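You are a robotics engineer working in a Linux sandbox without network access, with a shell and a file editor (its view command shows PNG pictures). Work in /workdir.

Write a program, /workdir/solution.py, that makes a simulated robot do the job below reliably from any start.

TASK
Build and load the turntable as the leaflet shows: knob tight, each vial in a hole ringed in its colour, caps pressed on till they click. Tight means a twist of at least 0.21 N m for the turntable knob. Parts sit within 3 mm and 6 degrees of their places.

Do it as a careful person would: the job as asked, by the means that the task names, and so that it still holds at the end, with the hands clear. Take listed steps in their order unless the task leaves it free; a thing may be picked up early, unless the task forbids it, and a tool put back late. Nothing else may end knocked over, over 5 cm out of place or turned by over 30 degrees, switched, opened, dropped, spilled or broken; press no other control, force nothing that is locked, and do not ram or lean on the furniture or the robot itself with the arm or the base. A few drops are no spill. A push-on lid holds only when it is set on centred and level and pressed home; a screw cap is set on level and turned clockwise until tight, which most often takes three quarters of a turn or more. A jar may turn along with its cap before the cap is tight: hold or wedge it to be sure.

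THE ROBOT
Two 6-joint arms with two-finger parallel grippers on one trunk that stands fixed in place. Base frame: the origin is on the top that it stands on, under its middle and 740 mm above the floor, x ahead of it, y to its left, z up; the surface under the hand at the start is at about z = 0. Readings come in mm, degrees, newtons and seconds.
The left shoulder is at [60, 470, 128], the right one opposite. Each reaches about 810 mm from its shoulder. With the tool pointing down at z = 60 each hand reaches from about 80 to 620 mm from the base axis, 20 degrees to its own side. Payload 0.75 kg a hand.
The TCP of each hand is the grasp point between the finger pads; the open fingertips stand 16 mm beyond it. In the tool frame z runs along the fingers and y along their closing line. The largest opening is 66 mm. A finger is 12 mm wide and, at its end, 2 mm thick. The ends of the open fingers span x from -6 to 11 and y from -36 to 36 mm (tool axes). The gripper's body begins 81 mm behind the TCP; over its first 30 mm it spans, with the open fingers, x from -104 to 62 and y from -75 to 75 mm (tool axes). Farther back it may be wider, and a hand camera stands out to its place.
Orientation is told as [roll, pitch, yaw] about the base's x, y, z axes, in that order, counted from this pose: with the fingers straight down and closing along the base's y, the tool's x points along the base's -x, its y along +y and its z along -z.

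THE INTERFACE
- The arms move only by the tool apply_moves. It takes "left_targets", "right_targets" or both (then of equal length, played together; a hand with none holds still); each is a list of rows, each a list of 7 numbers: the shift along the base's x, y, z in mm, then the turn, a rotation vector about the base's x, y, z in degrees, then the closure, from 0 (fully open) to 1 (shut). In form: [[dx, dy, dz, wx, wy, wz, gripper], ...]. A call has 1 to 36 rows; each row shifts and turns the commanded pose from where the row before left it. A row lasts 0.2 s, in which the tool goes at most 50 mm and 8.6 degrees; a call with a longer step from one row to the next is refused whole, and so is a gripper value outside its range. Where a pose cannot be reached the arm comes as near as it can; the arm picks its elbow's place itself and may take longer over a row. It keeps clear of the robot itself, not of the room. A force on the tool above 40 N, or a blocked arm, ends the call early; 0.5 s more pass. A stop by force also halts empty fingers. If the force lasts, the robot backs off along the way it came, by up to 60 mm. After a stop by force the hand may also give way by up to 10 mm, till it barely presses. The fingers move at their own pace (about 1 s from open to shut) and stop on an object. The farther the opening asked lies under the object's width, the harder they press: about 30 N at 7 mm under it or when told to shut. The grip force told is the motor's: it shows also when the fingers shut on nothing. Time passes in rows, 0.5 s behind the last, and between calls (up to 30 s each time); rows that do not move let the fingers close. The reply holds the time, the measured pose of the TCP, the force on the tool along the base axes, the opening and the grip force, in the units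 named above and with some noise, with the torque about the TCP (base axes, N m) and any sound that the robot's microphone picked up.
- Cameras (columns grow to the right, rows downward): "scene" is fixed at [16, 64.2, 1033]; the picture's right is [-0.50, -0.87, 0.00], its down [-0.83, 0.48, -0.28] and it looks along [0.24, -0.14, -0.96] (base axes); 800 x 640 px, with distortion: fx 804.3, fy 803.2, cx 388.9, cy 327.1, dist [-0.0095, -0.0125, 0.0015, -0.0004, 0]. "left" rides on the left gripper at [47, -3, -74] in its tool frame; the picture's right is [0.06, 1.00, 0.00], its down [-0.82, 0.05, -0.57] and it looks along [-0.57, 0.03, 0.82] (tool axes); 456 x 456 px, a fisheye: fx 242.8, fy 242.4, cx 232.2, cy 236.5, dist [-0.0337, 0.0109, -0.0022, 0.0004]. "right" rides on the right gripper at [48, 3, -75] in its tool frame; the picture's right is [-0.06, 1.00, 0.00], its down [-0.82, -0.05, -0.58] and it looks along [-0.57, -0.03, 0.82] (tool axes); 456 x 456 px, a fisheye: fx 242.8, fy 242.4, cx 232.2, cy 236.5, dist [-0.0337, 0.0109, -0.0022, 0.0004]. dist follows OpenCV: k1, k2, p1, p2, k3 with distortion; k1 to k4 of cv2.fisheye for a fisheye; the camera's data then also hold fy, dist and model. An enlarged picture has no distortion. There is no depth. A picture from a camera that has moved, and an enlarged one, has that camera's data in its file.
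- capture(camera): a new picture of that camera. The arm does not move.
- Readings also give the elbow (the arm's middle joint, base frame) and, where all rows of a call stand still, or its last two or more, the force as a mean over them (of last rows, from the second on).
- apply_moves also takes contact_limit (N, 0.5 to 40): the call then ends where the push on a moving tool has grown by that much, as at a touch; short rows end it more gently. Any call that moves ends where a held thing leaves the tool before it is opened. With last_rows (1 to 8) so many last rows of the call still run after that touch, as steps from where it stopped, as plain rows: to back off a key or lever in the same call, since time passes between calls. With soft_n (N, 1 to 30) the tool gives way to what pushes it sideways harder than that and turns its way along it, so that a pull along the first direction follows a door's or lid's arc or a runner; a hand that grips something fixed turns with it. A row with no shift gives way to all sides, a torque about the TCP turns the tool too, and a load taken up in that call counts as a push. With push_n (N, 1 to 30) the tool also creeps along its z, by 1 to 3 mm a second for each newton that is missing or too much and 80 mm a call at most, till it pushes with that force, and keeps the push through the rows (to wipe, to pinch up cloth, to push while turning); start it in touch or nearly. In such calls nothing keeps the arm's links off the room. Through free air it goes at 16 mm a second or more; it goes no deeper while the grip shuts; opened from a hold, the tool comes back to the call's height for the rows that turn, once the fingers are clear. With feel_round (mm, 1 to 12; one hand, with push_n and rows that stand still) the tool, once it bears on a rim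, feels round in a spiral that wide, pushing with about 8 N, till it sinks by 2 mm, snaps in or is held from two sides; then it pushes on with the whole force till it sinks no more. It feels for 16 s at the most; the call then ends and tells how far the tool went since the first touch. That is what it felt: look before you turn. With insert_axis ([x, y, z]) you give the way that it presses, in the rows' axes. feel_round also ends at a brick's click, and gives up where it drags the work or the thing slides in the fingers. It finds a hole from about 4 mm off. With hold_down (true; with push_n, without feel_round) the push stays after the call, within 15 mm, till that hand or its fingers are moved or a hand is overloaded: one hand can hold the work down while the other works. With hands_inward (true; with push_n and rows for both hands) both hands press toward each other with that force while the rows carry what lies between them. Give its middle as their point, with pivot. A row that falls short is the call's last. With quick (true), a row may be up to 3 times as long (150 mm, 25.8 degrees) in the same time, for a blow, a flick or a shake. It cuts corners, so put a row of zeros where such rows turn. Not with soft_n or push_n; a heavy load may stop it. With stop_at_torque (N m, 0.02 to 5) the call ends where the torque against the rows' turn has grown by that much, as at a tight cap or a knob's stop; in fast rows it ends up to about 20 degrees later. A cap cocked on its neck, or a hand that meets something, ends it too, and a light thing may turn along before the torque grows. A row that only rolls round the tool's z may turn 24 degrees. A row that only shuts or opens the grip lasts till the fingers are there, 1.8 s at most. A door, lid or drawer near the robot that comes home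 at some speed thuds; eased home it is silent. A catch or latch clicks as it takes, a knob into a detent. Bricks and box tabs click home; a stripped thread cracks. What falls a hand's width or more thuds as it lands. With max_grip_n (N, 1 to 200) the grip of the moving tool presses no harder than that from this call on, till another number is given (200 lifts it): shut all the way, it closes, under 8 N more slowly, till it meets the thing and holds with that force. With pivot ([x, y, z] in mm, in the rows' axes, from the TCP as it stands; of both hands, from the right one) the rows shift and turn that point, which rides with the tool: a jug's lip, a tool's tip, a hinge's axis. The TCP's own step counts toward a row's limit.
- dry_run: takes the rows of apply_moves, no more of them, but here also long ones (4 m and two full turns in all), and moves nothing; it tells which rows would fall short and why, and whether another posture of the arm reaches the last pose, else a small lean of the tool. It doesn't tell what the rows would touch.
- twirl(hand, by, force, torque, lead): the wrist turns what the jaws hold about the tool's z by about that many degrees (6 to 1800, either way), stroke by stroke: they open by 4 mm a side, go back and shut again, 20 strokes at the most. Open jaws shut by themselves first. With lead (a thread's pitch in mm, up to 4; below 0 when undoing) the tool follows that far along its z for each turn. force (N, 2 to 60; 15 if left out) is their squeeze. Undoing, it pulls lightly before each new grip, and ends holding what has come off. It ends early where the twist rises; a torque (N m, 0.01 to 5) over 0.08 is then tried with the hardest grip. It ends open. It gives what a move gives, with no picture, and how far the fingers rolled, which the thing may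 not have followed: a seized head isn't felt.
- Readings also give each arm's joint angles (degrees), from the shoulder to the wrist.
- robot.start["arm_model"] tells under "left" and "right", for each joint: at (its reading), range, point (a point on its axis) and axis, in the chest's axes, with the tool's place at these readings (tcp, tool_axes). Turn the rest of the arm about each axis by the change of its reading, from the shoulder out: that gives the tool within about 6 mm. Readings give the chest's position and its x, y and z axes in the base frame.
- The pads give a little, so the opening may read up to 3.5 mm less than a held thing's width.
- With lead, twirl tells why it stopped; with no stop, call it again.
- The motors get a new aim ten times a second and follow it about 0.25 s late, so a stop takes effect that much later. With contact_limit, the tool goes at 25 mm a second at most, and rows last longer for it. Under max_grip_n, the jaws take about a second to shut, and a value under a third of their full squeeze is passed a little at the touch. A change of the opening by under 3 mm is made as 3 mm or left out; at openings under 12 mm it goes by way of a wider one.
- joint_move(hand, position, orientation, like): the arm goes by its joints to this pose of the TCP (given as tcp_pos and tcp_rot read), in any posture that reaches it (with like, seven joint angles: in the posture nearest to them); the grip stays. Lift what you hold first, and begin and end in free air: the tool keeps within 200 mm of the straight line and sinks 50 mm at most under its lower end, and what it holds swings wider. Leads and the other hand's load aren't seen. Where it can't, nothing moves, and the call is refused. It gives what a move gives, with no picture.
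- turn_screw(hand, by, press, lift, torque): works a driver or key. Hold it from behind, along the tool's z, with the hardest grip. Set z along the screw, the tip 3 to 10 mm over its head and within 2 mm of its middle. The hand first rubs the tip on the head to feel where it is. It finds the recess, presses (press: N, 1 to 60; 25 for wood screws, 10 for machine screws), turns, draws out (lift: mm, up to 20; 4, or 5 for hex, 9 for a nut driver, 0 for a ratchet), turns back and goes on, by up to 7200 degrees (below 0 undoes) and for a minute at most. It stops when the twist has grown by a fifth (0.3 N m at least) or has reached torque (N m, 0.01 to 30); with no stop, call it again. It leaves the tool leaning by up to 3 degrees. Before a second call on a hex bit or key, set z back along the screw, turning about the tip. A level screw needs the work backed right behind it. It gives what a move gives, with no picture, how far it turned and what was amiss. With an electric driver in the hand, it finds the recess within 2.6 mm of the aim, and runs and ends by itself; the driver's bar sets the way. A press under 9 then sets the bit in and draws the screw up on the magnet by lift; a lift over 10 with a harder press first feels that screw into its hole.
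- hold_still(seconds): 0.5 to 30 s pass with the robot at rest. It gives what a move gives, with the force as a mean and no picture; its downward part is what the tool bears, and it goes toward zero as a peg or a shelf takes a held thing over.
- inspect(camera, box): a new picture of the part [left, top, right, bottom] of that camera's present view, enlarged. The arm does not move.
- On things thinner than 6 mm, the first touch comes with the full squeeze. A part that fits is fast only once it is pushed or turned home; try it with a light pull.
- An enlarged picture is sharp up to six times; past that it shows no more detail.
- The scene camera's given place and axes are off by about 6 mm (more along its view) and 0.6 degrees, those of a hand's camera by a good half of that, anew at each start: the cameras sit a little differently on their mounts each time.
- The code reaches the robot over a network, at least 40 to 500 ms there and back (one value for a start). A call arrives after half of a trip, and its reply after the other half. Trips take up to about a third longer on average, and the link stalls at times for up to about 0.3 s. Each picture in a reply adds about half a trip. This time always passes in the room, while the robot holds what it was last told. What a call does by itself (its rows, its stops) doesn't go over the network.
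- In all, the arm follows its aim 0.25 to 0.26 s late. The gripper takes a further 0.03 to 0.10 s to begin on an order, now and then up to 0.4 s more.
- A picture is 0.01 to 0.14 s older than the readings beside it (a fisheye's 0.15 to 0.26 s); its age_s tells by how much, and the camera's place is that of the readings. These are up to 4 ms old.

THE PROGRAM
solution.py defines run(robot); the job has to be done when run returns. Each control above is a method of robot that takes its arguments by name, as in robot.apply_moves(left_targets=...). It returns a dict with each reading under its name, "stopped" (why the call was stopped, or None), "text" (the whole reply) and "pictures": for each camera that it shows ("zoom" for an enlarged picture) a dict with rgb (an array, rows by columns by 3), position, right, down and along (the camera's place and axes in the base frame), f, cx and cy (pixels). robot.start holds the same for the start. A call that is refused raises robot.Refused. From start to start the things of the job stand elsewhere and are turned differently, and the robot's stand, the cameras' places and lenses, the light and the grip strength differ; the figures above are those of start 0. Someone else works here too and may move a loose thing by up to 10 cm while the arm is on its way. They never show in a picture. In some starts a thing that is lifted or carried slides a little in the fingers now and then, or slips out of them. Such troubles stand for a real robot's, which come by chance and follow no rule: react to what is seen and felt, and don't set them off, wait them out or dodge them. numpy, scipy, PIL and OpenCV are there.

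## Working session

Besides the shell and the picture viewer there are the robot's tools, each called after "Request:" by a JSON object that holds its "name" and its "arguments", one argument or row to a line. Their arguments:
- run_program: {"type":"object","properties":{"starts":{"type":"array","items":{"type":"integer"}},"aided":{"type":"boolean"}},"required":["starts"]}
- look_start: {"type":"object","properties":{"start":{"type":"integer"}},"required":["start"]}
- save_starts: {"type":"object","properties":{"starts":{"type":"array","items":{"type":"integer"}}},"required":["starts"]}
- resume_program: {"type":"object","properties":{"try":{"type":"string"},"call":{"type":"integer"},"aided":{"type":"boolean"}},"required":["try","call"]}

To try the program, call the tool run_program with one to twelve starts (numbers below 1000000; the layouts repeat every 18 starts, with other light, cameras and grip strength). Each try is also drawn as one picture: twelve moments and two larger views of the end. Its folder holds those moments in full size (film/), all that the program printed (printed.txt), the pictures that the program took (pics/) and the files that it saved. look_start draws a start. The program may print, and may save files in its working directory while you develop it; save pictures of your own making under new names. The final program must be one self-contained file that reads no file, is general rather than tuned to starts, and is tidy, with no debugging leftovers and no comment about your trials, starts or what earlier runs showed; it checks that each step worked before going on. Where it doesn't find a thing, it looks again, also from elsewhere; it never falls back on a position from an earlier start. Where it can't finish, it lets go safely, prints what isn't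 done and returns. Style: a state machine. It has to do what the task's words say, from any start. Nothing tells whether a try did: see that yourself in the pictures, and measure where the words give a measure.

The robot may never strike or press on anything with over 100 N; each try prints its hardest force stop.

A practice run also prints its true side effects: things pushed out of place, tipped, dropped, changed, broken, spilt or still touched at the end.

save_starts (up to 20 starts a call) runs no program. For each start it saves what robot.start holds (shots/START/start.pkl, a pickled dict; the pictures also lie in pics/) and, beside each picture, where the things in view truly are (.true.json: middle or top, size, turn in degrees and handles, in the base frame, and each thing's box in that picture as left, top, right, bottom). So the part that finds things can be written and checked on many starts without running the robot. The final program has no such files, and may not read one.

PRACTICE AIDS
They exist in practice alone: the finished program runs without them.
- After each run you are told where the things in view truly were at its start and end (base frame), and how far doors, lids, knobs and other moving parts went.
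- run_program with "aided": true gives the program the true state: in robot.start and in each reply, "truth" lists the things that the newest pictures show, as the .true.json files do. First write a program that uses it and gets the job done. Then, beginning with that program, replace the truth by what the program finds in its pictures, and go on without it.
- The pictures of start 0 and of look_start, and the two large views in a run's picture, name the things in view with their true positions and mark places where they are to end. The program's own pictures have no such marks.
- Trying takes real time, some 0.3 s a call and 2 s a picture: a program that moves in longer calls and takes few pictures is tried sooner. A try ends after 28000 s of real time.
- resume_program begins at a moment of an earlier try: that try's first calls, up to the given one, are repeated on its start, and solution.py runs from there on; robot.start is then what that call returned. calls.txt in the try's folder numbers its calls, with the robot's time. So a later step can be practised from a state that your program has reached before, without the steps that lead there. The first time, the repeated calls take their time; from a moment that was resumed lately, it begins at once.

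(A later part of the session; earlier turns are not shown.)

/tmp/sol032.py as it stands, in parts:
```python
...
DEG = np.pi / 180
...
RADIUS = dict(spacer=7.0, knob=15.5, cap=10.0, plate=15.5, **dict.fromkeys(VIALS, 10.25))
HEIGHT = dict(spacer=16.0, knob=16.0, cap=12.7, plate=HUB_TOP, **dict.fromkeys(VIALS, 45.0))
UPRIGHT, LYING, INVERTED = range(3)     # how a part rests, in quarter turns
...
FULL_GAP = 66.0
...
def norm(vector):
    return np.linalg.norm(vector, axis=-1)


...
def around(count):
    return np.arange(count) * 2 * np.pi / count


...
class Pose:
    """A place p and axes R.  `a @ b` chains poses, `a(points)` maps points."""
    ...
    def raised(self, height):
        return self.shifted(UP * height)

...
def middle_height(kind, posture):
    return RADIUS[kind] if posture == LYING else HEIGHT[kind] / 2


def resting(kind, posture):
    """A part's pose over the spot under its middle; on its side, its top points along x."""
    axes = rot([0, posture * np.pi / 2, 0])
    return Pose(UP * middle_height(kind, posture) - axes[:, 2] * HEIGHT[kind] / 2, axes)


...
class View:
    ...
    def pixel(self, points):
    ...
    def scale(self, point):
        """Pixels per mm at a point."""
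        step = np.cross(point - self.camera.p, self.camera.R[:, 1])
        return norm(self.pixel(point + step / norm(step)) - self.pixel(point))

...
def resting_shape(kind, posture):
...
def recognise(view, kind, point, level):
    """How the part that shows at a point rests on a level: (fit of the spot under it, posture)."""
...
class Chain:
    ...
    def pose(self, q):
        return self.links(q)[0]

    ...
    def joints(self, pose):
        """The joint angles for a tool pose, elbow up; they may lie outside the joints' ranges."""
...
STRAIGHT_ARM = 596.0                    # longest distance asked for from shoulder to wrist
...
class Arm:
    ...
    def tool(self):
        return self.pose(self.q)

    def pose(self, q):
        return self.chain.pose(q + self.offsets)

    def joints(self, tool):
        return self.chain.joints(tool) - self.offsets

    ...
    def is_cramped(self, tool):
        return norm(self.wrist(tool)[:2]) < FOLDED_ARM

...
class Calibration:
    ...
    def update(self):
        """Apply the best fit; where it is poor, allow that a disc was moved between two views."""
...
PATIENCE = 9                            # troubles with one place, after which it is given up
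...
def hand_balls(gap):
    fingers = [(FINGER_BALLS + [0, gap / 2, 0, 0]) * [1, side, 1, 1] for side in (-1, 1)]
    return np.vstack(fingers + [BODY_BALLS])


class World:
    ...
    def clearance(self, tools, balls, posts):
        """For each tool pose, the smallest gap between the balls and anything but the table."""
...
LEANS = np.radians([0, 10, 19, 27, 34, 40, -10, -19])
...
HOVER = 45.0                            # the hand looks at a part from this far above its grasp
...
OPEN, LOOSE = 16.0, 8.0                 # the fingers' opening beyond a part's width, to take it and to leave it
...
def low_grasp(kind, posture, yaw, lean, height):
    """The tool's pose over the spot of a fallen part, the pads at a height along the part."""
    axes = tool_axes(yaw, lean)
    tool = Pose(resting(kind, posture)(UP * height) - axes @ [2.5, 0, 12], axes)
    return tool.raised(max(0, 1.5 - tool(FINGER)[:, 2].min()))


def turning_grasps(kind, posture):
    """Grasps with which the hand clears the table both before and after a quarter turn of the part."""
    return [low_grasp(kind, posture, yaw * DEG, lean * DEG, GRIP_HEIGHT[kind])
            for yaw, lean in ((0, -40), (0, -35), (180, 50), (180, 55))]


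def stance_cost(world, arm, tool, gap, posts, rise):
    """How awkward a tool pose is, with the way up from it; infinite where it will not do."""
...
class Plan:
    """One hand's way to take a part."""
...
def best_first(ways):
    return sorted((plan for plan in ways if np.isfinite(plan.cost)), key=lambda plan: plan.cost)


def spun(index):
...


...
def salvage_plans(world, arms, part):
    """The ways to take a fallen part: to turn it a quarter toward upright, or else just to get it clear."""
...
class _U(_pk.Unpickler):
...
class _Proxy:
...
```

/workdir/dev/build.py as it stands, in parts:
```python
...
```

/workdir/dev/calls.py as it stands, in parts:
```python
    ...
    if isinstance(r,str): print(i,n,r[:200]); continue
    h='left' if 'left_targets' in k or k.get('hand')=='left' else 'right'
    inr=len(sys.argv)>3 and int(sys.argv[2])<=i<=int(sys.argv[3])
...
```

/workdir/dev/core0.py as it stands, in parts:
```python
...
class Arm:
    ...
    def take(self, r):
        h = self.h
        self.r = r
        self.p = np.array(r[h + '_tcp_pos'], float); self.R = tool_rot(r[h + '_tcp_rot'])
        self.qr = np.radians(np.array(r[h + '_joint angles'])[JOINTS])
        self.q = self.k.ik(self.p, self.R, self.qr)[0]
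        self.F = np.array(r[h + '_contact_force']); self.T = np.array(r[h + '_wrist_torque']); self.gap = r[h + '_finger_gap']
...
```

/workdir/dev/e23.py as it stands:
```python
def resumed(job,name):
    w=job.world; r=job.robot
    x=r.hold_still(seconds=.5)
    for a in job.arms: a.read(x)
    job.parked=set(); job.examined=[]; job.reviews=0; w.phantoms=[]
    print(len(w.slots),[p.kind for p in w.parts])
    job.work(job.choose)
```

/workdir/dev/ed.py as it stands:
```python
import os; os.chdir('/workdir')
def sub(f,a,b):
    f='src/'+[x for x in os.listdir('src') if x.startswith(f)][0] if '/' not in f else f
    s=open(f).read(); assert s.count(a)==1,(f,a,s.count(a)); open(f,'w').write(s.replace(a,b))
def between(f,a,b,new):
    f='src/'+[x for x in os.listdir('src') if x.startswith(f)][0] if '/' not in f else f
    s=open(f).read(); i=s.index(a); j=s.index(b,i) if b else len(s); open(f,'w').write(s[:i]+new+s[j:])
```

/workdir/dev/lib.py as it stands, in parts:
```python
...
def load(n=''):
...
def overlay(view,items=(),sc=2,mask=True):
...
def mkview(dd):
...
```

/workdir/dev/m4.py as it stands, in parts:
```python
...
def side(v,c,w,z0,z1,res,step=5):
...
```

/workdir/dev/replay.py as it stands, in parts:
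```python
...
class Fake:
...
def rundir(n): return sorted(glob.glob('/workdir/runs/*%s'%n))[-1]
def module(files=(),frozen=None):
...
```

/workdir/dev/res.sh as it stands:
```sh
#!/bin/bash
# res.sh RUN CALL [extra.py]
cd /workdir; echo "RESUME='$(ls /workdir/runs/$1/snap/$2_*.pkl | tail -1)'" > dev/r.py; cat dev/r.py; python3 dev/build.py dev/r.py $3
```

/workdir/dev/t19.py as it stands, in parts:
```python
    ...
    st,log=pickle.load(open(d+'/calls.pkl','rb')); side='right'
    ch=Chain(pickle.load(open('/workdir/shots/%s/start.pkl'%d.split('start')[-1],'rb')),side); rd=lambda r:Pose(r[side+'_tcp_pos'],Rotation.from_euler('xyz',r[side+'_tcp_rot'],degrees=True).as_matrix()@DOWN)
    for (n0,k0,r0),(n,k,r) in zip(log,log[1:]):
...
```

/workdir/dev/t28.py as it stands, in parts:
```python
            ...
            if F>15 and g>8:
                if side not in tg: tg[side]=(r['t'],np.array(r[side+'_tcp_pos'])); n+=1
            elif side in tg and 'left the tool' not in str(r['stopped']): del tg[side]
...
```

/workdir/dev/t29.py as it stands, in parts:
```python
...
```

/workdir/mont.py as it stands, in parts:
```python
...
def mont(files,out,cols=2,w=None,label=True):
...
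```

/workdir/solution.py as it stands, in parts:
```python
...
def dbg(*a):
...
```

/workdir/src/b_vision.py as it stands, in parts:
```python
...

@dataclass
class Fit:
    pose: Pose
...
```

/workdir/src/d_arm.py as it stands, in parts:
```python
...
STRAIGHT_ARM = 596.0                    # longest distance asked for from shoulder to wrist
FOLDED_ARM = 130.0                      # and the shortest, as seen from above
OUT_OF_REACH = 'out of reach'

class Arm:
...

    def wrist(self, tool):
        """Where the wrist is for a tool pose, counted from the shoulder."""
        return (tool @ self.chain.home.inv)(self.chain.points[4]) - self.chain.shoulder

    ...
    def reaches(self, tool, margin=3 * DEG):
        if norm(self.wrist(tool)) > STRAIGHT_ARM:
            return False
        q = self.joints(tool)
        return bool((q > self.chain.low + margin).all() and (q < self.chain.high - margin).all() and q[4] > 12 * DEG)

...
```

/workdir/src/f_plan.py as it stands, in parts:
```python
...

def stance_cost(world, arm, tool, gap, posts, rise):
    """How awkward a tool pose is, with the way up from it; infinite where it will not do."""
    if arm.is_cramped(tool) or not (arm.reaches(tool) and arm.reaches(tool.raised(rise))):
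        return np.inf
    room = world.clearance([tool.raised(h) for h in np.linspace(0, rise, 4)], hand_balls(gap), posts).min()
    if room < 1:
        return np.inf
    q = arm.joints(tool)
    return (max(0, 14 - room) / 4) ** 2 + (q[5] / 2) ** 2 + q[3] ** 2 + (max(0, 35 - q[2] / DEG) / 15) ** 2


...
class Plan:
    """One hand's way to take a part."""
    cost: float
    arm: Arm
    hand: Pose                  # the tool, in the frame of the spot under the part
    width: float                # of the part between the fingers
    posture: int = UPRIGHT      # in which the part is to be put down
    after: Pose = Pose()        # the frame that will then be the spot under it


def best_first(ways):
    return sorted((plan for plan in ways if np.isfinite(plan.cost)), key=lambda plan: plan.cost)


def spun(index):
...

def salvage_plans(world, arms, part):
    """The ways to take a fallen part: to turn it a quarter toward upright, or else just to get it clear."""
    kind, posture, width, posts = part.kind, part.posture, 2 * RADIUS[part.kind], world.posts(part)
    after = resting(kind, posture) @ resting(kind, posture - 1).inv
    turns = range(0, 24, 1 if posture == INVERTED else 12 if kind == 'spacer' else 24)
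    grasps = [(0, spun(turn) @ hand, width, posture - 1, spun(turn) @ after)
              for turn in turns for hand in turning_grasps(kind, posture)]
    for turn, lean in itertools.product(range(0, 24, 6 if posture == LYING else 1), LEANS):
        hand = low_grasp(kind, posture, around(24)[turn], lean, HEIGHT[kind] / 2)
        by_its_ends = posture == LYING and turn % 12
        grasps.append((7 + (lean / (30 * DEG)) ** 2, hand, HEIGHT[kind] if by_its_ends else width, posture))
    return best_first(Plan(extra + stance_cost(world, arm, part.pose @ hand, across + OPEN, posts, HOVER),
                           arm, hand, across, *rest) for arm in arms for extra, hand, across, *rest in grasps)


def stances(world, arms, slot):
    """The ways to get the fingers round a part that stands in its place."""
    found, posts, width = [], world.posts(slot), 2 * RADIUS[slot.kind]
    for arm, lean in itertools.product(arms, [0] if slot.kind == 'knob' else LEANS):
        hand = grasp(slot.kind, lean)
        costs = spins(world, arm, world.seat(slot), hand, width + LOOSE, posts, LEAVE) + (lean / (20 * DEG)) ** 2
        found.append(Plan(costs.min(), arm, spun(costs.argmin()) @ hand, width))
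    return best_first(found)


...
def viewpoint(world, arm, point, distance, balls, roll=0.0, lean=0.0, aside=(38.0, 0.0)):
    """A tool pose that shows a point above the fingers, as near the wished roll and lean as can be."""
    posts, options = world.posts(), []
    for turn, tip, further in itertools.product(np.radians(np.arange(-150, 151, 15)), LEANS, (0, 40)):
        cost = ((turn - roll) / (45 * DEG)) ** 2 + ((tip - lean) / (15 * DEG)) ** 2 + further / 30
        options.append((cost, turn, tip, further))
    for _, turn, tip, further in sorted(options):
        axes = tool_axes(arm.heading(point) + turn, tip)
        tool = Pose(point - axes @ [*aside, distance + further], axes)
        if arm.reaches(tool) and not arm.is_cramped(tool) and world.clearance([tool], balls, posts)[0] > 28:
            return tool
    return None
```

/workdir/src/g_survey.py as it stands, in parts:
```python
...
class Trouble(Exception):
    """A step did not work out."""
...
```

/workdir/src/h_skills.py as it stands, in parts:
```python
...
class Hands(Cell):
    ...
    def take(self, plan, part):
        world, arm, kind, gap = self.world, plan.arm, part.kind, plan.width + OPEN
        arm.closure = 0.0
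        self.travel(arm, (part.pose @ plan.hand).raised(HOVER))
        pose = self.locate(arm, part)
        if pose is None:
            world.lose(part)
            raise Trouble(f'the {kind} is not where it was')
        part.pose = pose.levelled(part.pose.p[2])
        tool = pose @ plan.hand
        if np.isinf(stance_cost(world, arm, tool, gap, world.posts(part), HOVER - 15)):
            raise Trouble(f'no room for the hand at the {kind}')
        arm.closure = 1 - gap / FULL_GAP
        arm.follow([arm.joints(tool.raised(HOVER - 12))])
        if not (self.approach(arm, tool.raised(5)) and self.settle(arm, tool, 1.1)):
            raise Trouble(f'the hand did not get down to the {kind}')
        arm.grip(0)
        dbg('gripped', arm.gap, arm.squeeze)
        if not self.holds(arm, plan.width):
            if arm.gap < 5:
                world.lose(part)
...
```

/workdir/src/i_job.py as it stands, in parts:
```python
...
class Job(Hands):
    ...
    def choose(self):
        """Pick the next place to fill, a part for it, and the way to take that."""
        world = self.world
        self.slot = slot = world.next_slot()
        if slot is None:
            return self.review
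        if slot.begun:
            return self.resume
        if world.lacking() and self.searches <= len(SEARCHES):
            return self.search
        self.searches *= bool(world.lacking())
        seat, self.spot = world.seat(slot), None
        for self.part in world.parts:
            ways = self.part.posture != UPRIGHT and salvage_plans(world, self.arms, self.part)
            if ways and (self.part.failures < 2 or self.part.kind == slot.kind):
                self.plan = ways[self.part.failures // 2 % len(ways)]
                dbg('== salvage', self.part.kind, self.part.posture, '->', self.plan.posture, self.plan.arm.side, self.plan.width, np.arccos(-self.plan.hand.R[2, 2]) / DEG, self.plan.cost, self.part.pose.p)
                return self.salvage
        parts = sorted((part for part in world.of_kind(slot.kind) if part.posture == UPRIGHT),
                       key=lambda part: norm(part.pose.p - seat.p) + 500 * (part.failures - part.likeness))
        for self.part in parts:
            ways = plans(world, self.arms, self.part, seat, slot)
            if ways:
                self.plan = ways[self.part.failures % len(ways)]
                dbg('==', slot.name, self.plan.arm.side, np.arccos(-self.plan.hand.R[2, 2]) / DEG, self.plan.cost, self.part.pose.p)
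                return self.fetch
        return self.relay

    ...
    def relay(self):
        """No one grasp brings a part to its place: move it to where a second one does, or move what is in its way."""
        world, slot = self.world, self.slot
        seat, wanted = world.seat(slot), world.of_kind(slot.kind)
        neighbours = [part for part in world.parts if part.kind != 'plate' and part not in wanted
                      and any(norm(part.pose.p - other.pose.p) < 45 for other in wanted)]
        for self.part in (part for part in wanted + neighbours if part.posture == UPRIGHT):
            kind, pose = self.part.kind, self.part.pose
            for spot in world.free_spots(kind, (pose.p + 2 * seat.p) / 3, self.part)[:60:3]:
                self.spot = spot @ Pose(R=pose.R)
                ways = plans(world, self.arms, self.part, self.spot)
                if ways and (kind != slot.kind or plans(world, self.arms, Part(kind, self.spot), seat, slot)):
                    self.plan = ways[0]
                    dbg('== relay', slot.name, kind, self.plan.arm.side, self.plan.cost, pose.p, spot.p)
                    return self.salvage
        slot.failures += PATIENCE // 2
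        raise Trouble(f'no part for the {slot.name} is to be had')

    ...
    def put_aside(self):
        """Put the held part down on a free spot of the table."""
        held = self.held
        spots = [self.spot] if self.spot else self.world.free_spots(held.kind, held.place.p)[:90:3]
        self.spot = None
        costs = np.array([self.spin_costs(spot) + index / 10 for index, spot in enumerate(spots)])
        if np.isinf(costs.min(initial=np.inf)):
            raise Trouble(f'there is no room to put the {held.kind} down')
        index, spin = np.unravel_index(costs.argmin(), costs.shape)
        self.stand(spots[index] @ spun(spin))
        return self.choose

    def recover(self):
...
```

View /workdir/runs/032_start16/film.png

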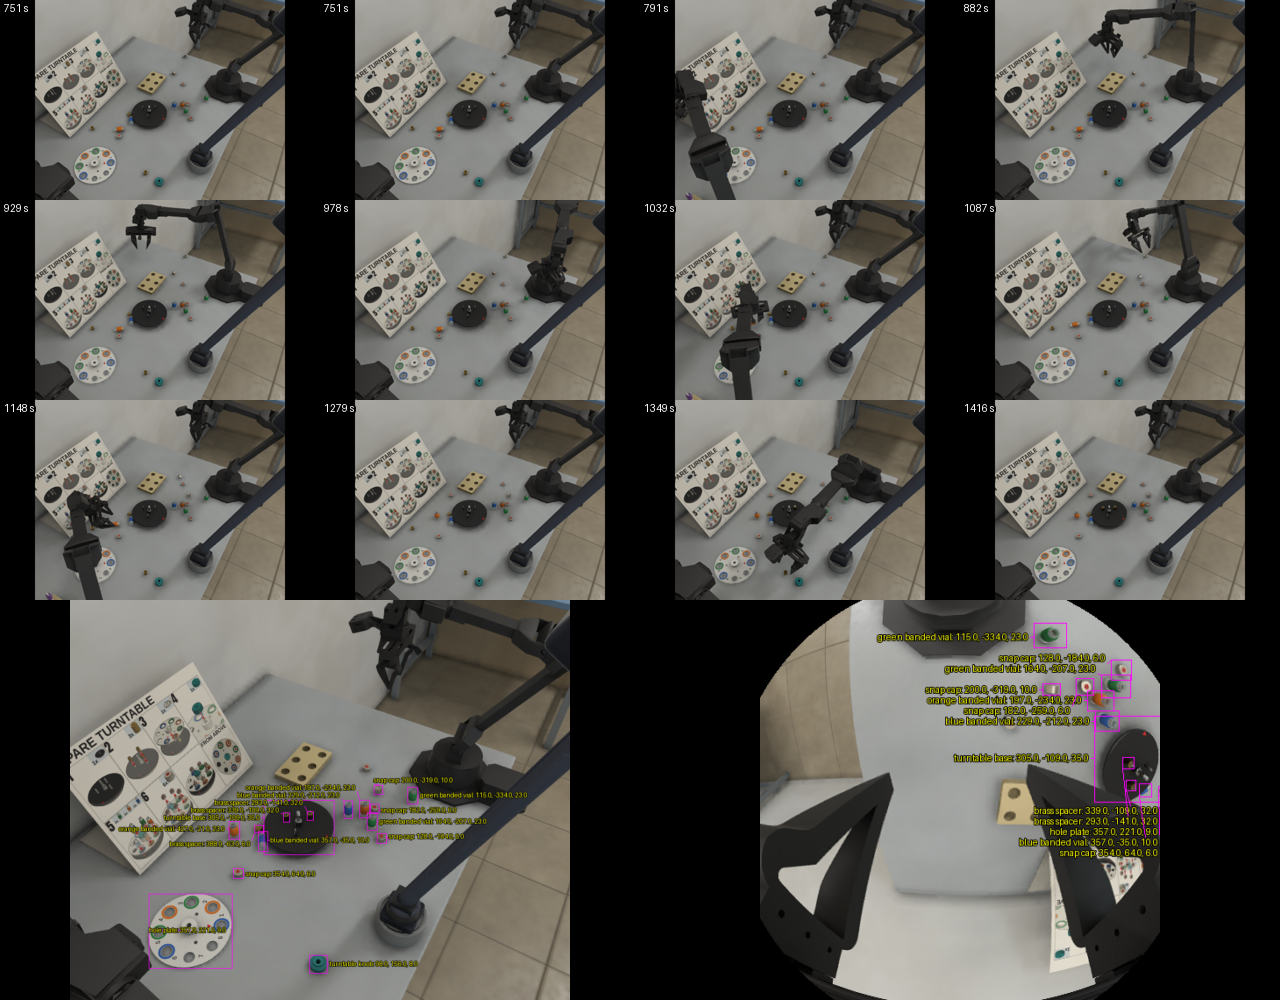

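```bash
cd /workdir/dev; python3 - <<'E'
from replay import *
f=Fake(rundir('032_start16'))
for i,(n,k,r) in enumerate(f.log):
    if isinstance(r,dict) and "out of reach" in r['text']:
        h='left' if 'left_targets' in k else 'right'
        print(i+246,h,r.get(h+'_joint angles'),r.get(h+'_tcp_pos'),r.get(h+'_tcp_rot'),[l[l.index('('):][:90] for l in r['text'].split('\n') if "out of reach" in l])
E
cat > t33.py <<'E'
# what the dry runs of 011 say about self-collision: joint angles at the first short row
from lib import *
import re
s,L=pickle.load(open('../runs/011_start3/calls.pkl','rb'))
print([ (n,list(k)) for n,k,r in L[:4]])
E
python3 t33.py; ls ../runs/032_start16/snap | sort -n | tail -4
```

```text
441 right [-31.6, 3.4, 0.0, 144.9, 34.4, 79.6, -154.3] [217.0, -436.1, 53.1] [6.2, -54.4, 97.8] ["(row 19: the arm would meet the robot's body; short by 9.0 mm and 5.0 degrees)"]
443 right [-31.6, 3.4, 0.0, 145.0, 34.4, 79.6, -154.3] [216.7, -435.9, 53.1] [6.2, -54.4, 97.8] ["(row 1: the arm would meet the robot's body; short by 5.0 mm and 1.0 degrees)"]
444 right [-31.6, 3.3, 0.0, 145.0, 34.4, 79.5, -154.4] [216.7, -436.0, 52.9] [6.1, -54.4, 97.9] ["(row 1: the arm would meet the robot's body; short by 0.0 mm and 0.0 degrees)"]
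446 right [-1.6, -5.5, 0.0, 139.5, 19.3, 89.9, -82.4] [177.6, -407.2, 88.2] [46.5, -8.3, 69.3] ["(row 9: the arm would meet the robot's body; short by 3.0 mm and 4.0 degrees)"]
483 right [84.3, -18.9, 0.0, 159.6, -49.6, 48.0, -58.5] [188.0, -322.9, 34.6] [0.3, 34.6, 179.9] ["(row 5: the arm would meet the robot's body; short by 5.0 mm and 0.0 degrees)"]
484 right [84.3, -18.9, 0.0, 159.6, -49.6, 48.0, -58.5] [188.0, -323.1, 34.5] [0.3, 34.6, 179.9] ["(row 1: the arm would meet the robot's body; short by 4.0 mm and 0.0 degrees)"]
491 right [84.1, -18.6, 0.0, 159.5, -49.5, 48.1, -58.5] [188.9, -323.5, 34.2] [0.6, 34.6, 179.8] ["(row 5: the arm would meet the robot's body; short by 5.0 mm and 0.0 degrees)"]
492 right [84.1, -18.6, 0.0, 159.5, -49.5, 48.1, -58.5] [188.9, -323.7, 34.1] [0.6, 34.6, 179.8] ["(row 1: the arm would meet the robot's body; short by 6.0 mm and 0.0 degrees)"]
[('apply_moves', ['left_targets']), ('apply_moves', ['right_targets']), ('dry_run', ['left_targets']), ('dry_run', ['left_targets'])]
571_relay.pkl
573_choose.pkl
573_finish.pkl
573_review.pkl
```

```bash
cd /workdir/dev; python3 - <<'E'
import pickle,glob,numpy as np
out=[]
for f in sorted(glob.glob('/workdir/runs/02[1-5]*/calls.pkl')):
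    s,L=pickle.load(open(f,'rb'))
    for i,(n,k,r) in enumerate(L):
        if isinstance(r,dict) and n=='apply_moves' and 'out of reach' not in r['text']:
            h='left' if 'left_targets' in k else 'right'; p=np.array(r[h+'_tcp_pos'])
            if p[2]<40 and r[h+'_grasp_force']>15: out.append((r[h+'_joint angles'][3],round(np.hypot(p[0]-60,abs(p[1])-470)),r[h+'_tcp_rot'][:2]))
print(sorted(out,reverse=True)[:8]); print(sorted(out,key=lambda e:e[1])[:6])
E
cat >> replay.py <<'E'
def snap(m,run,name):
    f=Fake(rundir(run)); u=m._U(open(sorted(glob.glob(f.d+'/snap/%s*.pkl'%name))[0],'rb')); u.robot=m._Proxy(f); return u.load()
E
cat > t34.py <<'E'
from replay import *
m=module(); globals().update({k:v for k,v in m.__dict__.items() if k[:2]!='__'})
job=snap(m,'032_start16','571_relay'); w=job.world
print(w.base.p,w.leaflet.p,w.leaflet.yaw/DEG)
for part in w.parts:
    if part.posture:
        print(part.kind,part.pose.p,part.pose.yaw/DEG)
        posts=w.posts(part); res=[]
        for turn in (0,6,12,18):
          for play in (16,8):
            row=[]
            for lean in np.radians([-40,-30,-20,-10,0,10,20,30,40,50]):
                hand=low_grasp(part.kind,1,around(24)[turn],lean,HEIGHT[part.kind]/2); t=part.pose@hand
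                wd=HEIGHT[part.kind] if turn%12 else 2*RADIUS[part.kind]
                row.append(w.clearance([t.raised(h) for h in (0,15,30,45)],hand_balls(wd+play),posts).min())
            print(turn,play,np.array(row))
E
python3 t34.py
```

```text
[(160.2, 175, [0.5, -12.0]), (159.0, 212, [-0.6, -18.8]), (157.1, 147, [1.7, 2.1]), (155.3, 158, [0.2, -1.7]), (155.2, 201, [4.4, -9.5]), (155.1, 202, [4.3, -9.7]), (154.5, 173, [0.2, -1.6]), (153.9, 160, [-1.3, 0.3])]
[(157.1, 147, [1.7, 2.1]), (155.3, 158, [0.2, -1.7]), (153.9, 160, [-1.3, 0.3]), (153.6, 161, [1.4, 0.2]), (153.7, 161, [-1.8, 0.3]), (154.5, 173, [0.2, -1.6])]
[ 306.9 -110.2    0.7] [537.2 -35.8   0.0] -1.1373683859396875
spacer [390.7 -64.1   0.0] 5.392110602775858
0 16 [-10.5  -5.0  -0.9   0.7  -2.0  -4.4  -6.6  -8.4 -13.3 -12.5]
0 8 [-10.5  -1.2   2.1   1.7  -0.9  -3.3  -5.5  -7.3 -13.3 -12.5]
6 16 [ -8.7  -7.3  -6.2  -6.6  -7.1  -7.4  -8.5 -10.1 -12.2 -13.7]
6 8 [-5.8 -4.9 -4.2 -4.6 -5.5 -6.9 -8.5 -9.1 -9.6 -9.9]
12 16 [-10.6  -9.2  -7.5  -5.3  -2.9  -0.3  -0.2  -4.7  -5.8  -5.2]
12 8 [-9.4 -8.1 -6.4 -4.3 -1.9  0.7  2.8 -0.9 -1.8 -1.3]
18 16 [-13.1 -10.8  -9.0  -7.4  -7.1  -6.6  -6.2  -6.6  -8.0  -8.9]
18 8 [-9.8 -9.4 -8.8 -7.0 -5.5 -4.4 -3.7 -4.3 -5.3 -5.9]
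blue [357.2 -33.3   0.0] -55.43044192050093
0 16 [-13.7 -13.6 -12.9 -11.8 -10.8 -10.6 -10.7 -10.8 -10.8 -10.8]
0 8 [-10.6  -9.9  -9.8  -9.6  -9.3  -8.9  -8.4  -7.9  -7.4  -7.2]
6 16 [ -3.7  -3.5  -3.4  -3.5  -4.5  -5.2  -5.8  -7.5  -9.9 -13.6]
6 8 [ -4.3  -3.3  -3.1  -3.3  -4.2  -5.0  -5.6  -7.5  -9.9 -13.6]
12 16 [-11.2 -11.2 -11.1 -11.0 -10.8 -11.8 -12.9 -13.6 -13.7 -13.7]
12 8 [ -7.5  -7.9  -8.4  -8.9  -9.3  -9.6  -9.8  -9.9 -10.0 -12.6]
18 16 [-10.6  -8.0  -5.8  -5.2  -4.5  -3.5  -2.4  -2.7  -2.7 -11.2]
18 8 [-10.6  -8.0  -5.7  -5.0  -4.2  -3.3  -2.2  -2.4  -2.9 -13.6]
cap [ 200.9 -320.0    0.0] -179.7475251128323
0 16 [ 8.8 19.6 26.6 27.5 28.5 29.6 30.3 30.7 27.7 21.0]
0 8 [ 7.1 18.5 30.5 31.3 32.2 33.1 34.1 34.5 30.3 21.2]
6 16 [10.9 24.0 38.0 38.0 38.0 34.5 21.1  6.7 -8.9 -7.5]
6 8 [10.9 24.0 38.0 38.0 38.0 34.5 21.1  6.7 -8.9 -7.5]
12 16 [ 1.3 26.3 30.3 29.8 28.7 27.7 21.5  7.1 -5.0 -3.0]
12 8 [ 1.3 26.3 34.1 33.3 32.4 31.5 21.5  7.1 -5.0 -3.0]
18 16 [ 11.7  18.8  30.4  35.9  38.0  38.0  35.2  20.1   3.9 -13.5]
18 8 [ 11.1  18.8  30.2  35.8  38.0  38.0  35.2  20.1   3.9 -13.5]
```

```bash
cd /workdir/dev; cat > /tmp/e.py <<'E'
from ed import *
between('d_','    def wrist(self, tool):','        q = self.joints(tool)\n        return bool','''    def cramp(self, tool):
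        """How badly the arm is folded up, or the hand near its shoulder; 0 for not at all."""
        lack = 135 + 90 * norm(tool.R[:2, 2]) - norm((tool.p - self.chain.shoulder)[:2])
        return (max(0, self.joints(tool)[2] / DEG - 149) / 4) ** 2 + (max(0, lack) / 10) ** 2

    def reaches(self, tool, margin=3 * DEG):
        wrist = (tool @ self.chain.home.inv)(self.chain.points[4])
        if norm(wrist - self.chain.shoulder) > STRAIGHT_ARM:
            return False
''')
sub('d_',"FOLDED_ARM = 130.0                      # and the shortest, as seen from above\n","")
sub('f_',"arm.reaches(tool) and not arm.is_cramped(tool) and","arm.reaches(tool) and arm.cramp(tool) < 1 and")
between('f_','def stance_cost','@dataclass\nclass Plan','''def stance_cost(world, arm, tool, gap, posts, rise, least=1.0):
    """How awkward a tool pose is, with the way up from it; infinite where it will not do."""
    if not (arm.reaches(tool) and arm.reaches(tool.raised(rise))):
        return np.inf
    room = world.clearance([tool.raised(h) for h in np.linspace(0, rise, 4)], hand_balls(gap), posts).min()
    q, cramp = arm.joints(tool), arm.cramp(tool)
    if room < least or cramp > 9:
        return np.inf
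    posture = (q[5] / 2) ** 2 + q[3] ** 2 + (max(0, 35 - q[2] / DEG) / 15) ** 2
    return (max(0, 14 - room) / 4) ** 2 + 15 * (room < 1) + posture + 2 * cramp


''')
sub('f_',"""    width: float                # of the part between the fingers
    posture: int = UPRIGHT      # in which the part is to be put down
    after: Pose = Pose()        # the frame that will then be the spot under it
""","""    width: float                # of the part between the fingers
    posture: int = UPRIGHT      # in which the part is to be put down
    after: Pose = Pose()        # the frame that will then be the spot under it
    play: float = OPEN          # the fingers' opening beyond the width
    least: float = 1.0          # the room that the hand must have; under 0 it may brush past things

    def rate(self, world, spot, posts, rise):
        return stance_cost(world, self.arm, spot @ self.hand, self.width + self.play, posts, rise, self.least)
""")
between('f_','def salvage_plans','def stances','''def salvage_plans(world, arms, part):
    """The ways to take a fallen or hemmed-in part: to turn it a quarter toward upright, or just to get it clear."""
    kind, posture, width, posts = part.kind, part.posture, 2 * RADIUS[part.kind], world.posts(part)
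    after = resting(kind, posture) @ resting(kind, posture - 1).inv
    turns = {UPRIGHT: [], LYING: [0, 12] if kind == 'spacer' else [0], INVERTED: range(24)}[posture]
    grasps = [(0, spun(turn) @ hand, width, posture - 1, spun(turn) @ after)
              for turn in turns for hand in turning_grasps(kind, posture)]
    for turn, lean in itertools.product(range(0, 24, 6 if posture == LYING else 1), LEANS):
        hand = low_grasp(kind, posture, around(24)[turn], lean, HEIGHT[kind] / 2)
        by_its_ends = posture == LYING and turn % 12
        grasps.append((7 + (lean / (30 * DEG)) ** 2, hand, HEIGHT[kind] if by_its_ends else width, posture, Pose()))
    ways = [Plan(extra + 4 * (play < OPEN), arm, *details, play, -3.5)
            for arm, play, (extra, *details) in itertools.product(arms, (OPEN, LOOSE), grasps)]
    for plan in ways:
        plan.cost += plan.rate(world, part.pose, posts, HOVER)
    return best_first(ways)


''')
sub('h_',"world, arm, kind, gap = self.world, plan.arm, part.kind, plan.width + OPEN","world, arm, kind = self.world, plan.arm, part.kind")
sub('h_',"np.isinf(stance_cost(world, arm, tool, gap, world.posts(part), HOVER - 15))","np.isinf(plan.rate(world, pose, world.posts(part), HOVER - 15))")
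sub('h_',"arm.closure = 1 - gap / FULL_GAP","arm.closure = 1 - (plan.width + plan.play) / FULL_GAP")
sub('i_',"""        slot.failures += PATIENCE // 2
        raise Trouble(f'no part for""","""        self.spot = None
        for self.part in wanted + neighbours if slot.kind != 'plate' else ():
            ways = salvage_plans(world, self.arms, self.part)
            if ways:
                self.plan = ways[self.part.failures % len(ways)]
                return self.salvage
        slot.failures += PATIENCE // 2
        raise Trouble(f'no part for""")
sub('i_',"ways[self.part.failures // 2 % len(ways)]","ways[self.part.failures // 2 * 3 % len(ways)]")
E
PYTHONPATH=. python3 /tmp/e.py; cat > t34.py <<'E'
from replay import *
import time
m=module(); globals().update({k:v for k,v in m.__dict__.items() if k[:2]!='__'})
job=snap(m,'032_start16','571_relay'); w=job.world
for part in w.parts:
    if part.posture or part.kind=='knob':
        t=time.time(); ways=salvage_plans(w,job.arms,part)
        print(part.kind,part.pose.p,'%.1fs'%(time.time()-t),len(ways),[(p.arm.side,p.posture,p.width,p.play,round(p.cost,1)) for p in ways[:5]])
E
python3 t34.py; ls ../runs/032_start16/snap | sort -n | tail -12
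```

```text
spacer [390.7 -64.1   0.0] 0.1s 13 [('right', 1, 14.0, 8.0, np.float64(19.6)), ('right', 1, 14.0, 8.0, np.float64(20.2)), ('right', 1, 14.0, 8.0, np.float64(20.8)), ('right', 1, 14.0, 16.0, np.float64(33.3)), ('right', 1, 14.0, 16.0, np.float64(35.3))]
blue [357.2 -33.3   0.0] 0.1s 2 [('right', 1, 45.0, 8.0, np.float64(44.8)), ('right', 1, 45.0, 8.0, np.float64(46.8))]
knob [101.4 155.4  -0.0] 0.5s 430 [('left', 0, 31.0, 16.0, np.float64(7.0)), ('left', 0, 31.0, 16.0, np.float64(7.0)), ('left', 0, 31.0, 16.0, np.float64(7.0)), ('left', 0, 31.0, 16.0, np.float64(7.0)), ('left', 0, 31.0, 16.0, np.float64(7.1))]
cap [ 200.9 -320.0    0.0] 0.1s 58 [('right', 1, 12.7, 16.0, np.float64(7.1)), ('right', 1, 20.0, 16.0, np.float64(7.2)), ('right', 1, 12.7, 16.0, np.float64(7.2)), ('right', 1, 20.0, 16.0, np.float64(7.2)), ('right', 1, 12.7, 16.0, np.float64(7.5))]
563_choose.pkl
563_fetch.pkl
567_recover.pkl
569_choose.pkl
569_recover.pkl
569_relay.pkl
571_choose.pkl
571_recover.pkl
571_relay.pkl
573_choose.pkl
573_finish.pkl
573_review.pkl
```

```bash
cd /workdir; dev/res.sh 027_start16 245 dev/e23.py; cp solution.py /tmp/sol033.py; cat > dev/log.sh <<'E'
#!/bin/bash
# log.sh RUN : the events of a run that matter
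grep -E "examine.* (0\.[5-9][0-9]*|1\.0) [0-9]+ \[|== (salv|rel)|TROUBLE|\] search [0-9]|stood|touch|Error" /workdir/runs/$1/dbg.txt | cut -c1-${2:-150}
E
chmod +x dev/log.sh
```

```text
RESUME='/workdir/runs/027_start16/snap/245_survey.pkl'
 built
```

Request:
{"name": "resume_program", "arguments": {
  "try": "027_start16",
  "call": 336,
  "aided": true
}}

```text
start 16: the program ran to its end; ended at 2639 s after 883 calls; force stops 0; side effects: none; picture: runs/033_start16/film.png
truly, at the start (base frame, mm): turntable base middle [305.0, -109.0, 35.0], turned -90.0 degrees; brass spacer middle [414.0, -154.0, 8.0], turned -25.0 degrees; brass spacer middle [79.0, 109.0, 8.0], turned 109.0 degrees; brass spacer middle [453.0, 37.0, 8.0], turned -113.0 degrees; hole plate middle [357.0, 221.0, 9.0], turned -52.0 degrees; blue banded vial middle [479.0, -455.0, 23.0], turned 178.0 degrees; orange banded vial middle [494.0, -242.0, 23.0], turned -138.0 degrees; green banded vial middle [566.0, -344.0, 23.0], turned -73.0 degrees; orange banded vial middle [181.0, -171.0, 23.0], turned 111.0 degrees; green banded vial middle [316.0, -283.0, 23.0], turned 142.0 degrees; blue banded vial middle [499.0, 15.0, 23.0], turned 22.0 degrees; turntable knob middle [177.0, 76.0, 8.0], turned 141.0 degrees; snap cap middle [406.0, -442.0, 6.0], turned 119.0 degrees; snap cap middle [210.0, -292.0, 6.0], turned -145.0 degrees; snap cap middle [486.0, -71.0, 6.0], turned -122.0 degrees; snap cap middle [100.0, -149.0, 6.0], turned 176.0 degrees
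truly, at the end (base frame, mm): turntable base middle [305.0, -109.0, 35.0], turned -90.0 degrees; brass spacer middle [339.0, -109.0, 32.0], turned -159.0 degrees; hole plate middle [305.0, -110.0, 49.0], turned -90.0 degrees; blue banded vial middle [243.0, -110.0, 47.0], turned -138.0 degrees; orange banded vial middle [350.0, -153.0, 47.0], turned -119.0 degrees; green banded vial middle [367.0, -109.0, 47.0], turned -111.0 degrees; orange banded vial middle [262.0, -154.0, 47.0], turned -31.0 degrees; green banded vial middle [306.0, -172.0, 47.0], turned -170.0 degrees; blue banded vial middle [357.0, -35.0, 10.0], turned 35.0 degrees; turntable knob middle [305.0, -109.0, 66.0], turned -84.0 degrees; snap cap middle [243.0, -110.0, 68.0], turned -120.0 degrees; snap cap middle [306.0, -172.0, 67.0], turned -172.0 degrees; snap cap middle [350.0, -153.0, 67.0], turned -119.0 degrees; snap cap middle [367.0, -109.0, 68.0], turned 153.0 degrees; snap cap middle [262.0, -154.0, 67.0], turned 120.0 degrees; snap cap middle [263.0, -379.0, 6.0], turned -4.0 degrees
17 ['plate']
salvage: the hand did not get down to the blue
salvage: the hand did not get down to the blue
salvage: the spacer lies otherwise than it seemed to
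salvage: the knob lies otherwise than it seemed to
salvage: the knob lies otherwise than it seemed to
salvage: the knob is not where it was
salvage: the knob lies otherwise than it seemed to
salvage: the knob is not where it was
salvage: the knob lies otherwise than it seemed to
salvage: the knob is not where it was
fetch: the orange lies otherwise than it seemed to
relay: no part for the vial in hole 6 is to be had
relay: no part for the vial in hole 6 is to be had
Not done: vial in hole 6, cap in hole 6
calls 883 real 887
```

```bash
cd /workdir; dev/log.sh 033_start16 | tail -n +10; grep twist runs/033_start16/dbg.txt | cut -c1-60; cd dev; python3 t29.py 033_start16 /tmp/sol033.py | tail -1
```

```text
[391] examine cap [ 361.8 -598.0    9.0] 2 0.63 100 [ 362.2 -601.9    0.7] 0.0
[391] == salvage cap 1 -> 1 right 12.7 0.0 7.0 [ 348.2 -429.6    0.0]
[394] examine cap [ 348.2 -429.6   10.0] 1 0.86 74 [ 347.7 -429.4   -0.3] 96.74
[403] stood [ 0.9 -0.4 -0.8] 0.26
[405] == salvage cap 2 -> 1 right 20.0 35.0 0.0 [ 362.2 -601.9    0.0]
[408] examine cap [ 362.2 -601.9    6.3] 2 1.0 88 [ 362.1 -601.3   -0.3] 0.0
[417] stood [-0.2  0.2  1.6] 0.58
[419] == salvage cap 1 -> 0 right 20.0 35.0 0.06 [ 305.9 -420.4    0.0]
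[422] examine cap [ 305.9 -420.4   10.0] 1 0.7 76 [ 304.9 -420.7   -0.2] 43.93
[432] stood [-0.2 -1.0 -0.4] 0.2
[434] == salvage cap 1 -> 0 left 20.0 35.0 0.17 [229.8  30.2   0.0]
[438] examine cap [229.8  30.2  10.0] 1 0.83 76 [231.0  29.9   0.0] -30.17
[448] stood [ 2.6 -0.3  1.1] 1.22
[474] == salvage blue 1 -> 1 right 45.0 10.0 40.82 [357.5 -33.9   0.0]
[477] examine blue [357.5 -33.9  10.2] 1 0.69 83 [358.9 -34.3   1.8] -54.68
[479] touch [ 0.6  1.0 11.6] [2.9 4.2 4.7]
[481] touch [ 0.6  1.1 16.4] [2.7 4.3 4.6]
[481] TROUBLE the hand did not get down to the blue stopped in row 4: TOUCH  
[483] == salvage blue 1 -> 1 right 45.0 10.0 38.38 [358.9 -34.3   0.0]
[486] examine blue [358.9 -34.3  10.2] 1 0.69 83 [359.2 -34.5   1.5] -54.53
[488] touch [-0.6 -1.2 12.9] [-3.8 -4.5 -0.8]
[490] touch [ 0.1 -0.6 16.9] [ 0.4 -0.9 -0.4]
[490] TROUBLE the hand did not get down to the blue stopped in row 3: TOUCH  
[519] examine spacer [389.2 -62.8   8.0] 1 0.7 64 [391.1 -64.3  -0.7] 4.49
[519] TROUBLE the spacer lies otherwise than it seemed to   
[521] == salvage spacer 1 -> 1 right 14.0 19.0 16.43 [391.1 -64.3   0.0]
[524] examine spacer [391.1 -64.3   7.0] 1 0.89 64 [391.4 -64.2  -1.0] 5.17
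[534] stood [ 1.3 -1.4 -1.5] 0.28
[536] == salvage spacer 1 -> 0 right 14.0 35.0 0.3 [ 431.3 -146.4    0.0]
[539] examine spacer [ 431.3 -146.4    7.0] 1 0.94 64 [ 431.6 -147.0   -1.4] 89.99
[550] stood [-0.3 -0.5  0.4] 0.2
[593] == relay knob knob left 0.0 [101.4 154.9  -0.0] [180.0 -20.0   0.0]
[597] examine knob [101.4 154.9   8.0] 2 0.67 92 [101.3 155.9   0.5] 0.0
[597] TROUBLE the knob lies otherwise than it seemed to   
[599] == salvage knob 2 -> 1 left 31.0 35.0 0.0 [101.3 155.9   0.0]
[602] examine knob [101.3 155.9   8.0] 2 0.76 80 [101.3 155.6   0.5] -0.0
[611] stood [-0.4 -0.1 -0.6] 0.47
[613] == salvage knob 1 -> 0 left 31.0 35.0 0.54 [129.6 179.9   0.0]
[616] examine knob [129.6 179.9  15.5] 1 0.58 52 [125.4 181.4   0.1] 15.62
[616] TROUBLE the knob lies otherwise than it seemed to   
[618] == salvage knob 1 -> 0 left 31.0 35.0 0.57 [125.4 181.4   0.0]
[621] examine knob [125.4 181.4  15.5] 1 0.5 52 [130.1 182.2   0.4] -164.43
[621] TROUBLE the knob is not where it was   
[623] search 0 ['knob'] [125.4 181.4   0.0]
[626] examine knob [129.0 181.5   9.0] 1 0.8 50 [129.8 182.3  -0.0] -164.99
[626] == salvage knob 1 -> 0 left 31.0 35.0 0.54 [129.8 182.3   0.0]
[629] examine knob [129.8 182.3  15.5] 1 0.63 52 [125.2 181.2   0.3] 15.39
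[629] TROUBLE the knob lies otherwise than it seemed to   
[631] == salvage knob 1 -> 0 left 31.0 35.0 0.57 [125.2 181.2   0.0]
[634] examine knob [125.2 181.2  15.5] 1 0.5 52 [125.1 181.7  -0.1] 14.82
[634] TROUBLE the knob is not where it was   
[636] search 0 ['knob'] [125.2 181.2   0.0]
[639] examine knob [128.9 181.7   9.0] 1 0.88 50 [130.0 181.6   0.2] -164.97
[639] == salvage knob 1 -> 0 left 31.0 35.0 0.55 [130.0 181.6   0.0]
[642] examine knob [130.0 181.6  15.5] 1 0.63 52 [125.1 181.4   0.1] 15.47
[642] TROUBLE the knob lies otherwise than it seemed to   
[644] == salvage knob 1 -> 0 left 31.0 35.0 0.57 [125.1 181.4   0.0]
[647] TROUBLE the knob is not where it was   
[649] search 0 ['knob'] [125.1 181.4   0.0]
[652] examine knob [129.2 181.5   9.0] 1 0.92 50 [130.0 181.7   0.3] -164.99
[652] == salvage knob 1 -> 0 left 31.0 35.0 0.55 [130.0 181.7   0.0]
[655] examine knob [130.0 181.7  15.5] 1 0.62 52 [130.0 182.8   0.0] -164.61
[665] stood [ 0.0  0.9 -0.0] 0.22
[667] == relay knob knob left 0.0 [130.0 180.9   0.0] [180.0 -20.0   0.0]
[680] stood [ 0.5 -2.2  0.8] 0.24
[871] examine orange [380.9  27.1  22.5] 1 0.86 83 [375.7  30.4   2.4] 39.23
[871] TROUBLE the orange lies otherwise than it seemed to   
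[873] == salvage orange 1 -> 0 left 20.5 35.0 3.99 [375.7  30.4   0.0]
[877] examine orange [375.7  30.4  10.2] 1 0.89 83 [376.3  30.5   1.3] 40.08
[887] stood [ 0.2 -0.4 -0.8] 0.3
[935] TROUBLE no part for the vial in hole 6 is to be had   
[937] TROUBLE no part for the vial in hole 6 is to be had   
[780] twist 0.19   [ 0.5  0.6 21.5] 31.0
[781] twist 0.22   [ 0.5  0.4 20.8] 31.0
[782] twist 0.22   [ 0.7  0.5 20.5] 31.0
[783] twist -0.02   [ 1.0  0.9 19.1] 30.5
[784] twist 0.03   [ 1.4  1.2 18.5] 30.2
[785] twist -0.01   [ 1.4  1.7 17.2] 29.8
[786] twist 0.16   [ 1.5  1.8 16.7] 29.5
[787] twist 0.14   [ 1.5  1.8 16.3] 29.5
[788] twist 0.15   [ 1.6  1.8 15.9] 29.5
[789] twist 0.17   [ 1.7  1.8 15.9] 29.5
[799] twist 0.14   [ 0.9  0.2 22.7] 29.5
[800] twist 0.32   [ 0.8  0.2 22.4] 29.5
[801] twist 0.35   [ 0.9  0.4 21.9] 29.8
100
```

```bash
cd /workdir/dev; cat > t34.py <<'E'
from replay import *
m=module(); globals().update({k:v for k,v in m.__dict__.items() if k[:2]!='__'})
job=snap(m,'033_start16','935_relay'); w=job.world
for part in w.parts:
    if part.posture:
        print(part.kind,part.pose.p,part.pose.yaw/DEG,norm((part.pose.p-w.base.p)[:2]))
        posts=w.posts(part); res=[]
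        for turn in (6,18):
            row=[];rr=[]
            for lean in np.radians([-50,-40,-30,-20,-10,0,10,20,30,40,50]):
                hand=low_grasp(part.kind,1,around(24)[turn],lean,HEIGHT[part.kind]/2); t=part.pose@hand
                wd=HEIGHT[part.kind] if turn%12 else 2*RADIUS[part.kind]
                row.append(w.clearance([t.raised(h) for h in (0,15,30,45)],hand_balls(wd+8),posts).min())
                rr.append('%.1f'%w.clearance([t],hand_balls(wd+8),posts).min()+''.join(a.side[0] for a in job.arms if a.reaches(t)))
            print(turn,np.array(row),rr)
E
python3 t34.py; cat > t30.py <<'E'
from lib import *
ims=[]; N=eval(sys.argv[2])
for n,dd,k,pt,lv,po,sh,p,yaw in pickle.load(open('../runs/%s/examined.pkl'%sys.argv[1],'rb')):
    if n in N:
        v=mkview(dd); f,po=recognise(v,k,pt,lv); print(n,po,round(f.share,2),f.count,f.pose.p,round(f.pose.yaw/DEG))
        im=overlay(v,[(resting_shape(k,po),f.pose)],3); c=(v.pixel(f.pose([0,0,middle_height(k,po)]))*3).astype(int); h=int(v.scale(pt)*max(RADIUS[k],HEIGHT[k]/2)*1.6*3)
        ims.append(cv2.getRectSubPix(im,(2*h,2*h),(float(c[0]),float(c[1]))))
mont(ims,'../v/a.png',4,400)
E
python3 t30.py 033_start16 477,602,616,621,626,639,647,655
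```

```text
blue [359.2 -34.5   0.0] -54.5264422980132 92.17027329559164
6 [ -2.0  -2.2  -2.2  -2.1  -4.9  -9.8 -11.7 -14.5 -18.0 -22.2 -27.0] ['-2.0', '-2.2l', '-2.2l', '-2.1l', '-4.9lr', '-9.8lr', '-11.7r', '-14.5r', '-18.0r', '-22.2r', '-27.0r']
18 [-36.9 -28.2 -19.5 -15.5 -12.2  -9.8  -7.9  -2.3  -1.4  -1.4  -1.4] ['-36.9r', '-28.2r', '-19.5r', '-15.5r', '-12.2r', '-9.8lr', '-7.9lr', '-2.3l', '-1.4l', '-1.4l', '-1.4l']
477 1 0.69 83 [358.87 -34.36   1.86] -55
602 2 0.76 80 [ 101.31  155.60    0.51] 0
616 1 0.58 52 [ 125.36  181.42    0.11] 16
621 1 0.5 52 [ 130.15  182.22    0.62] -165
626 1 0.8 50 [129.84 182.33  -0.01] -165
639 1 0.88 50 [ 130.05  181.62    0.22] -165
647 1 0.48 52 [ 125.42  181.53    0.04] 15
655 1 0.62 52 [ 125.25  181.47    0.34] 15
```

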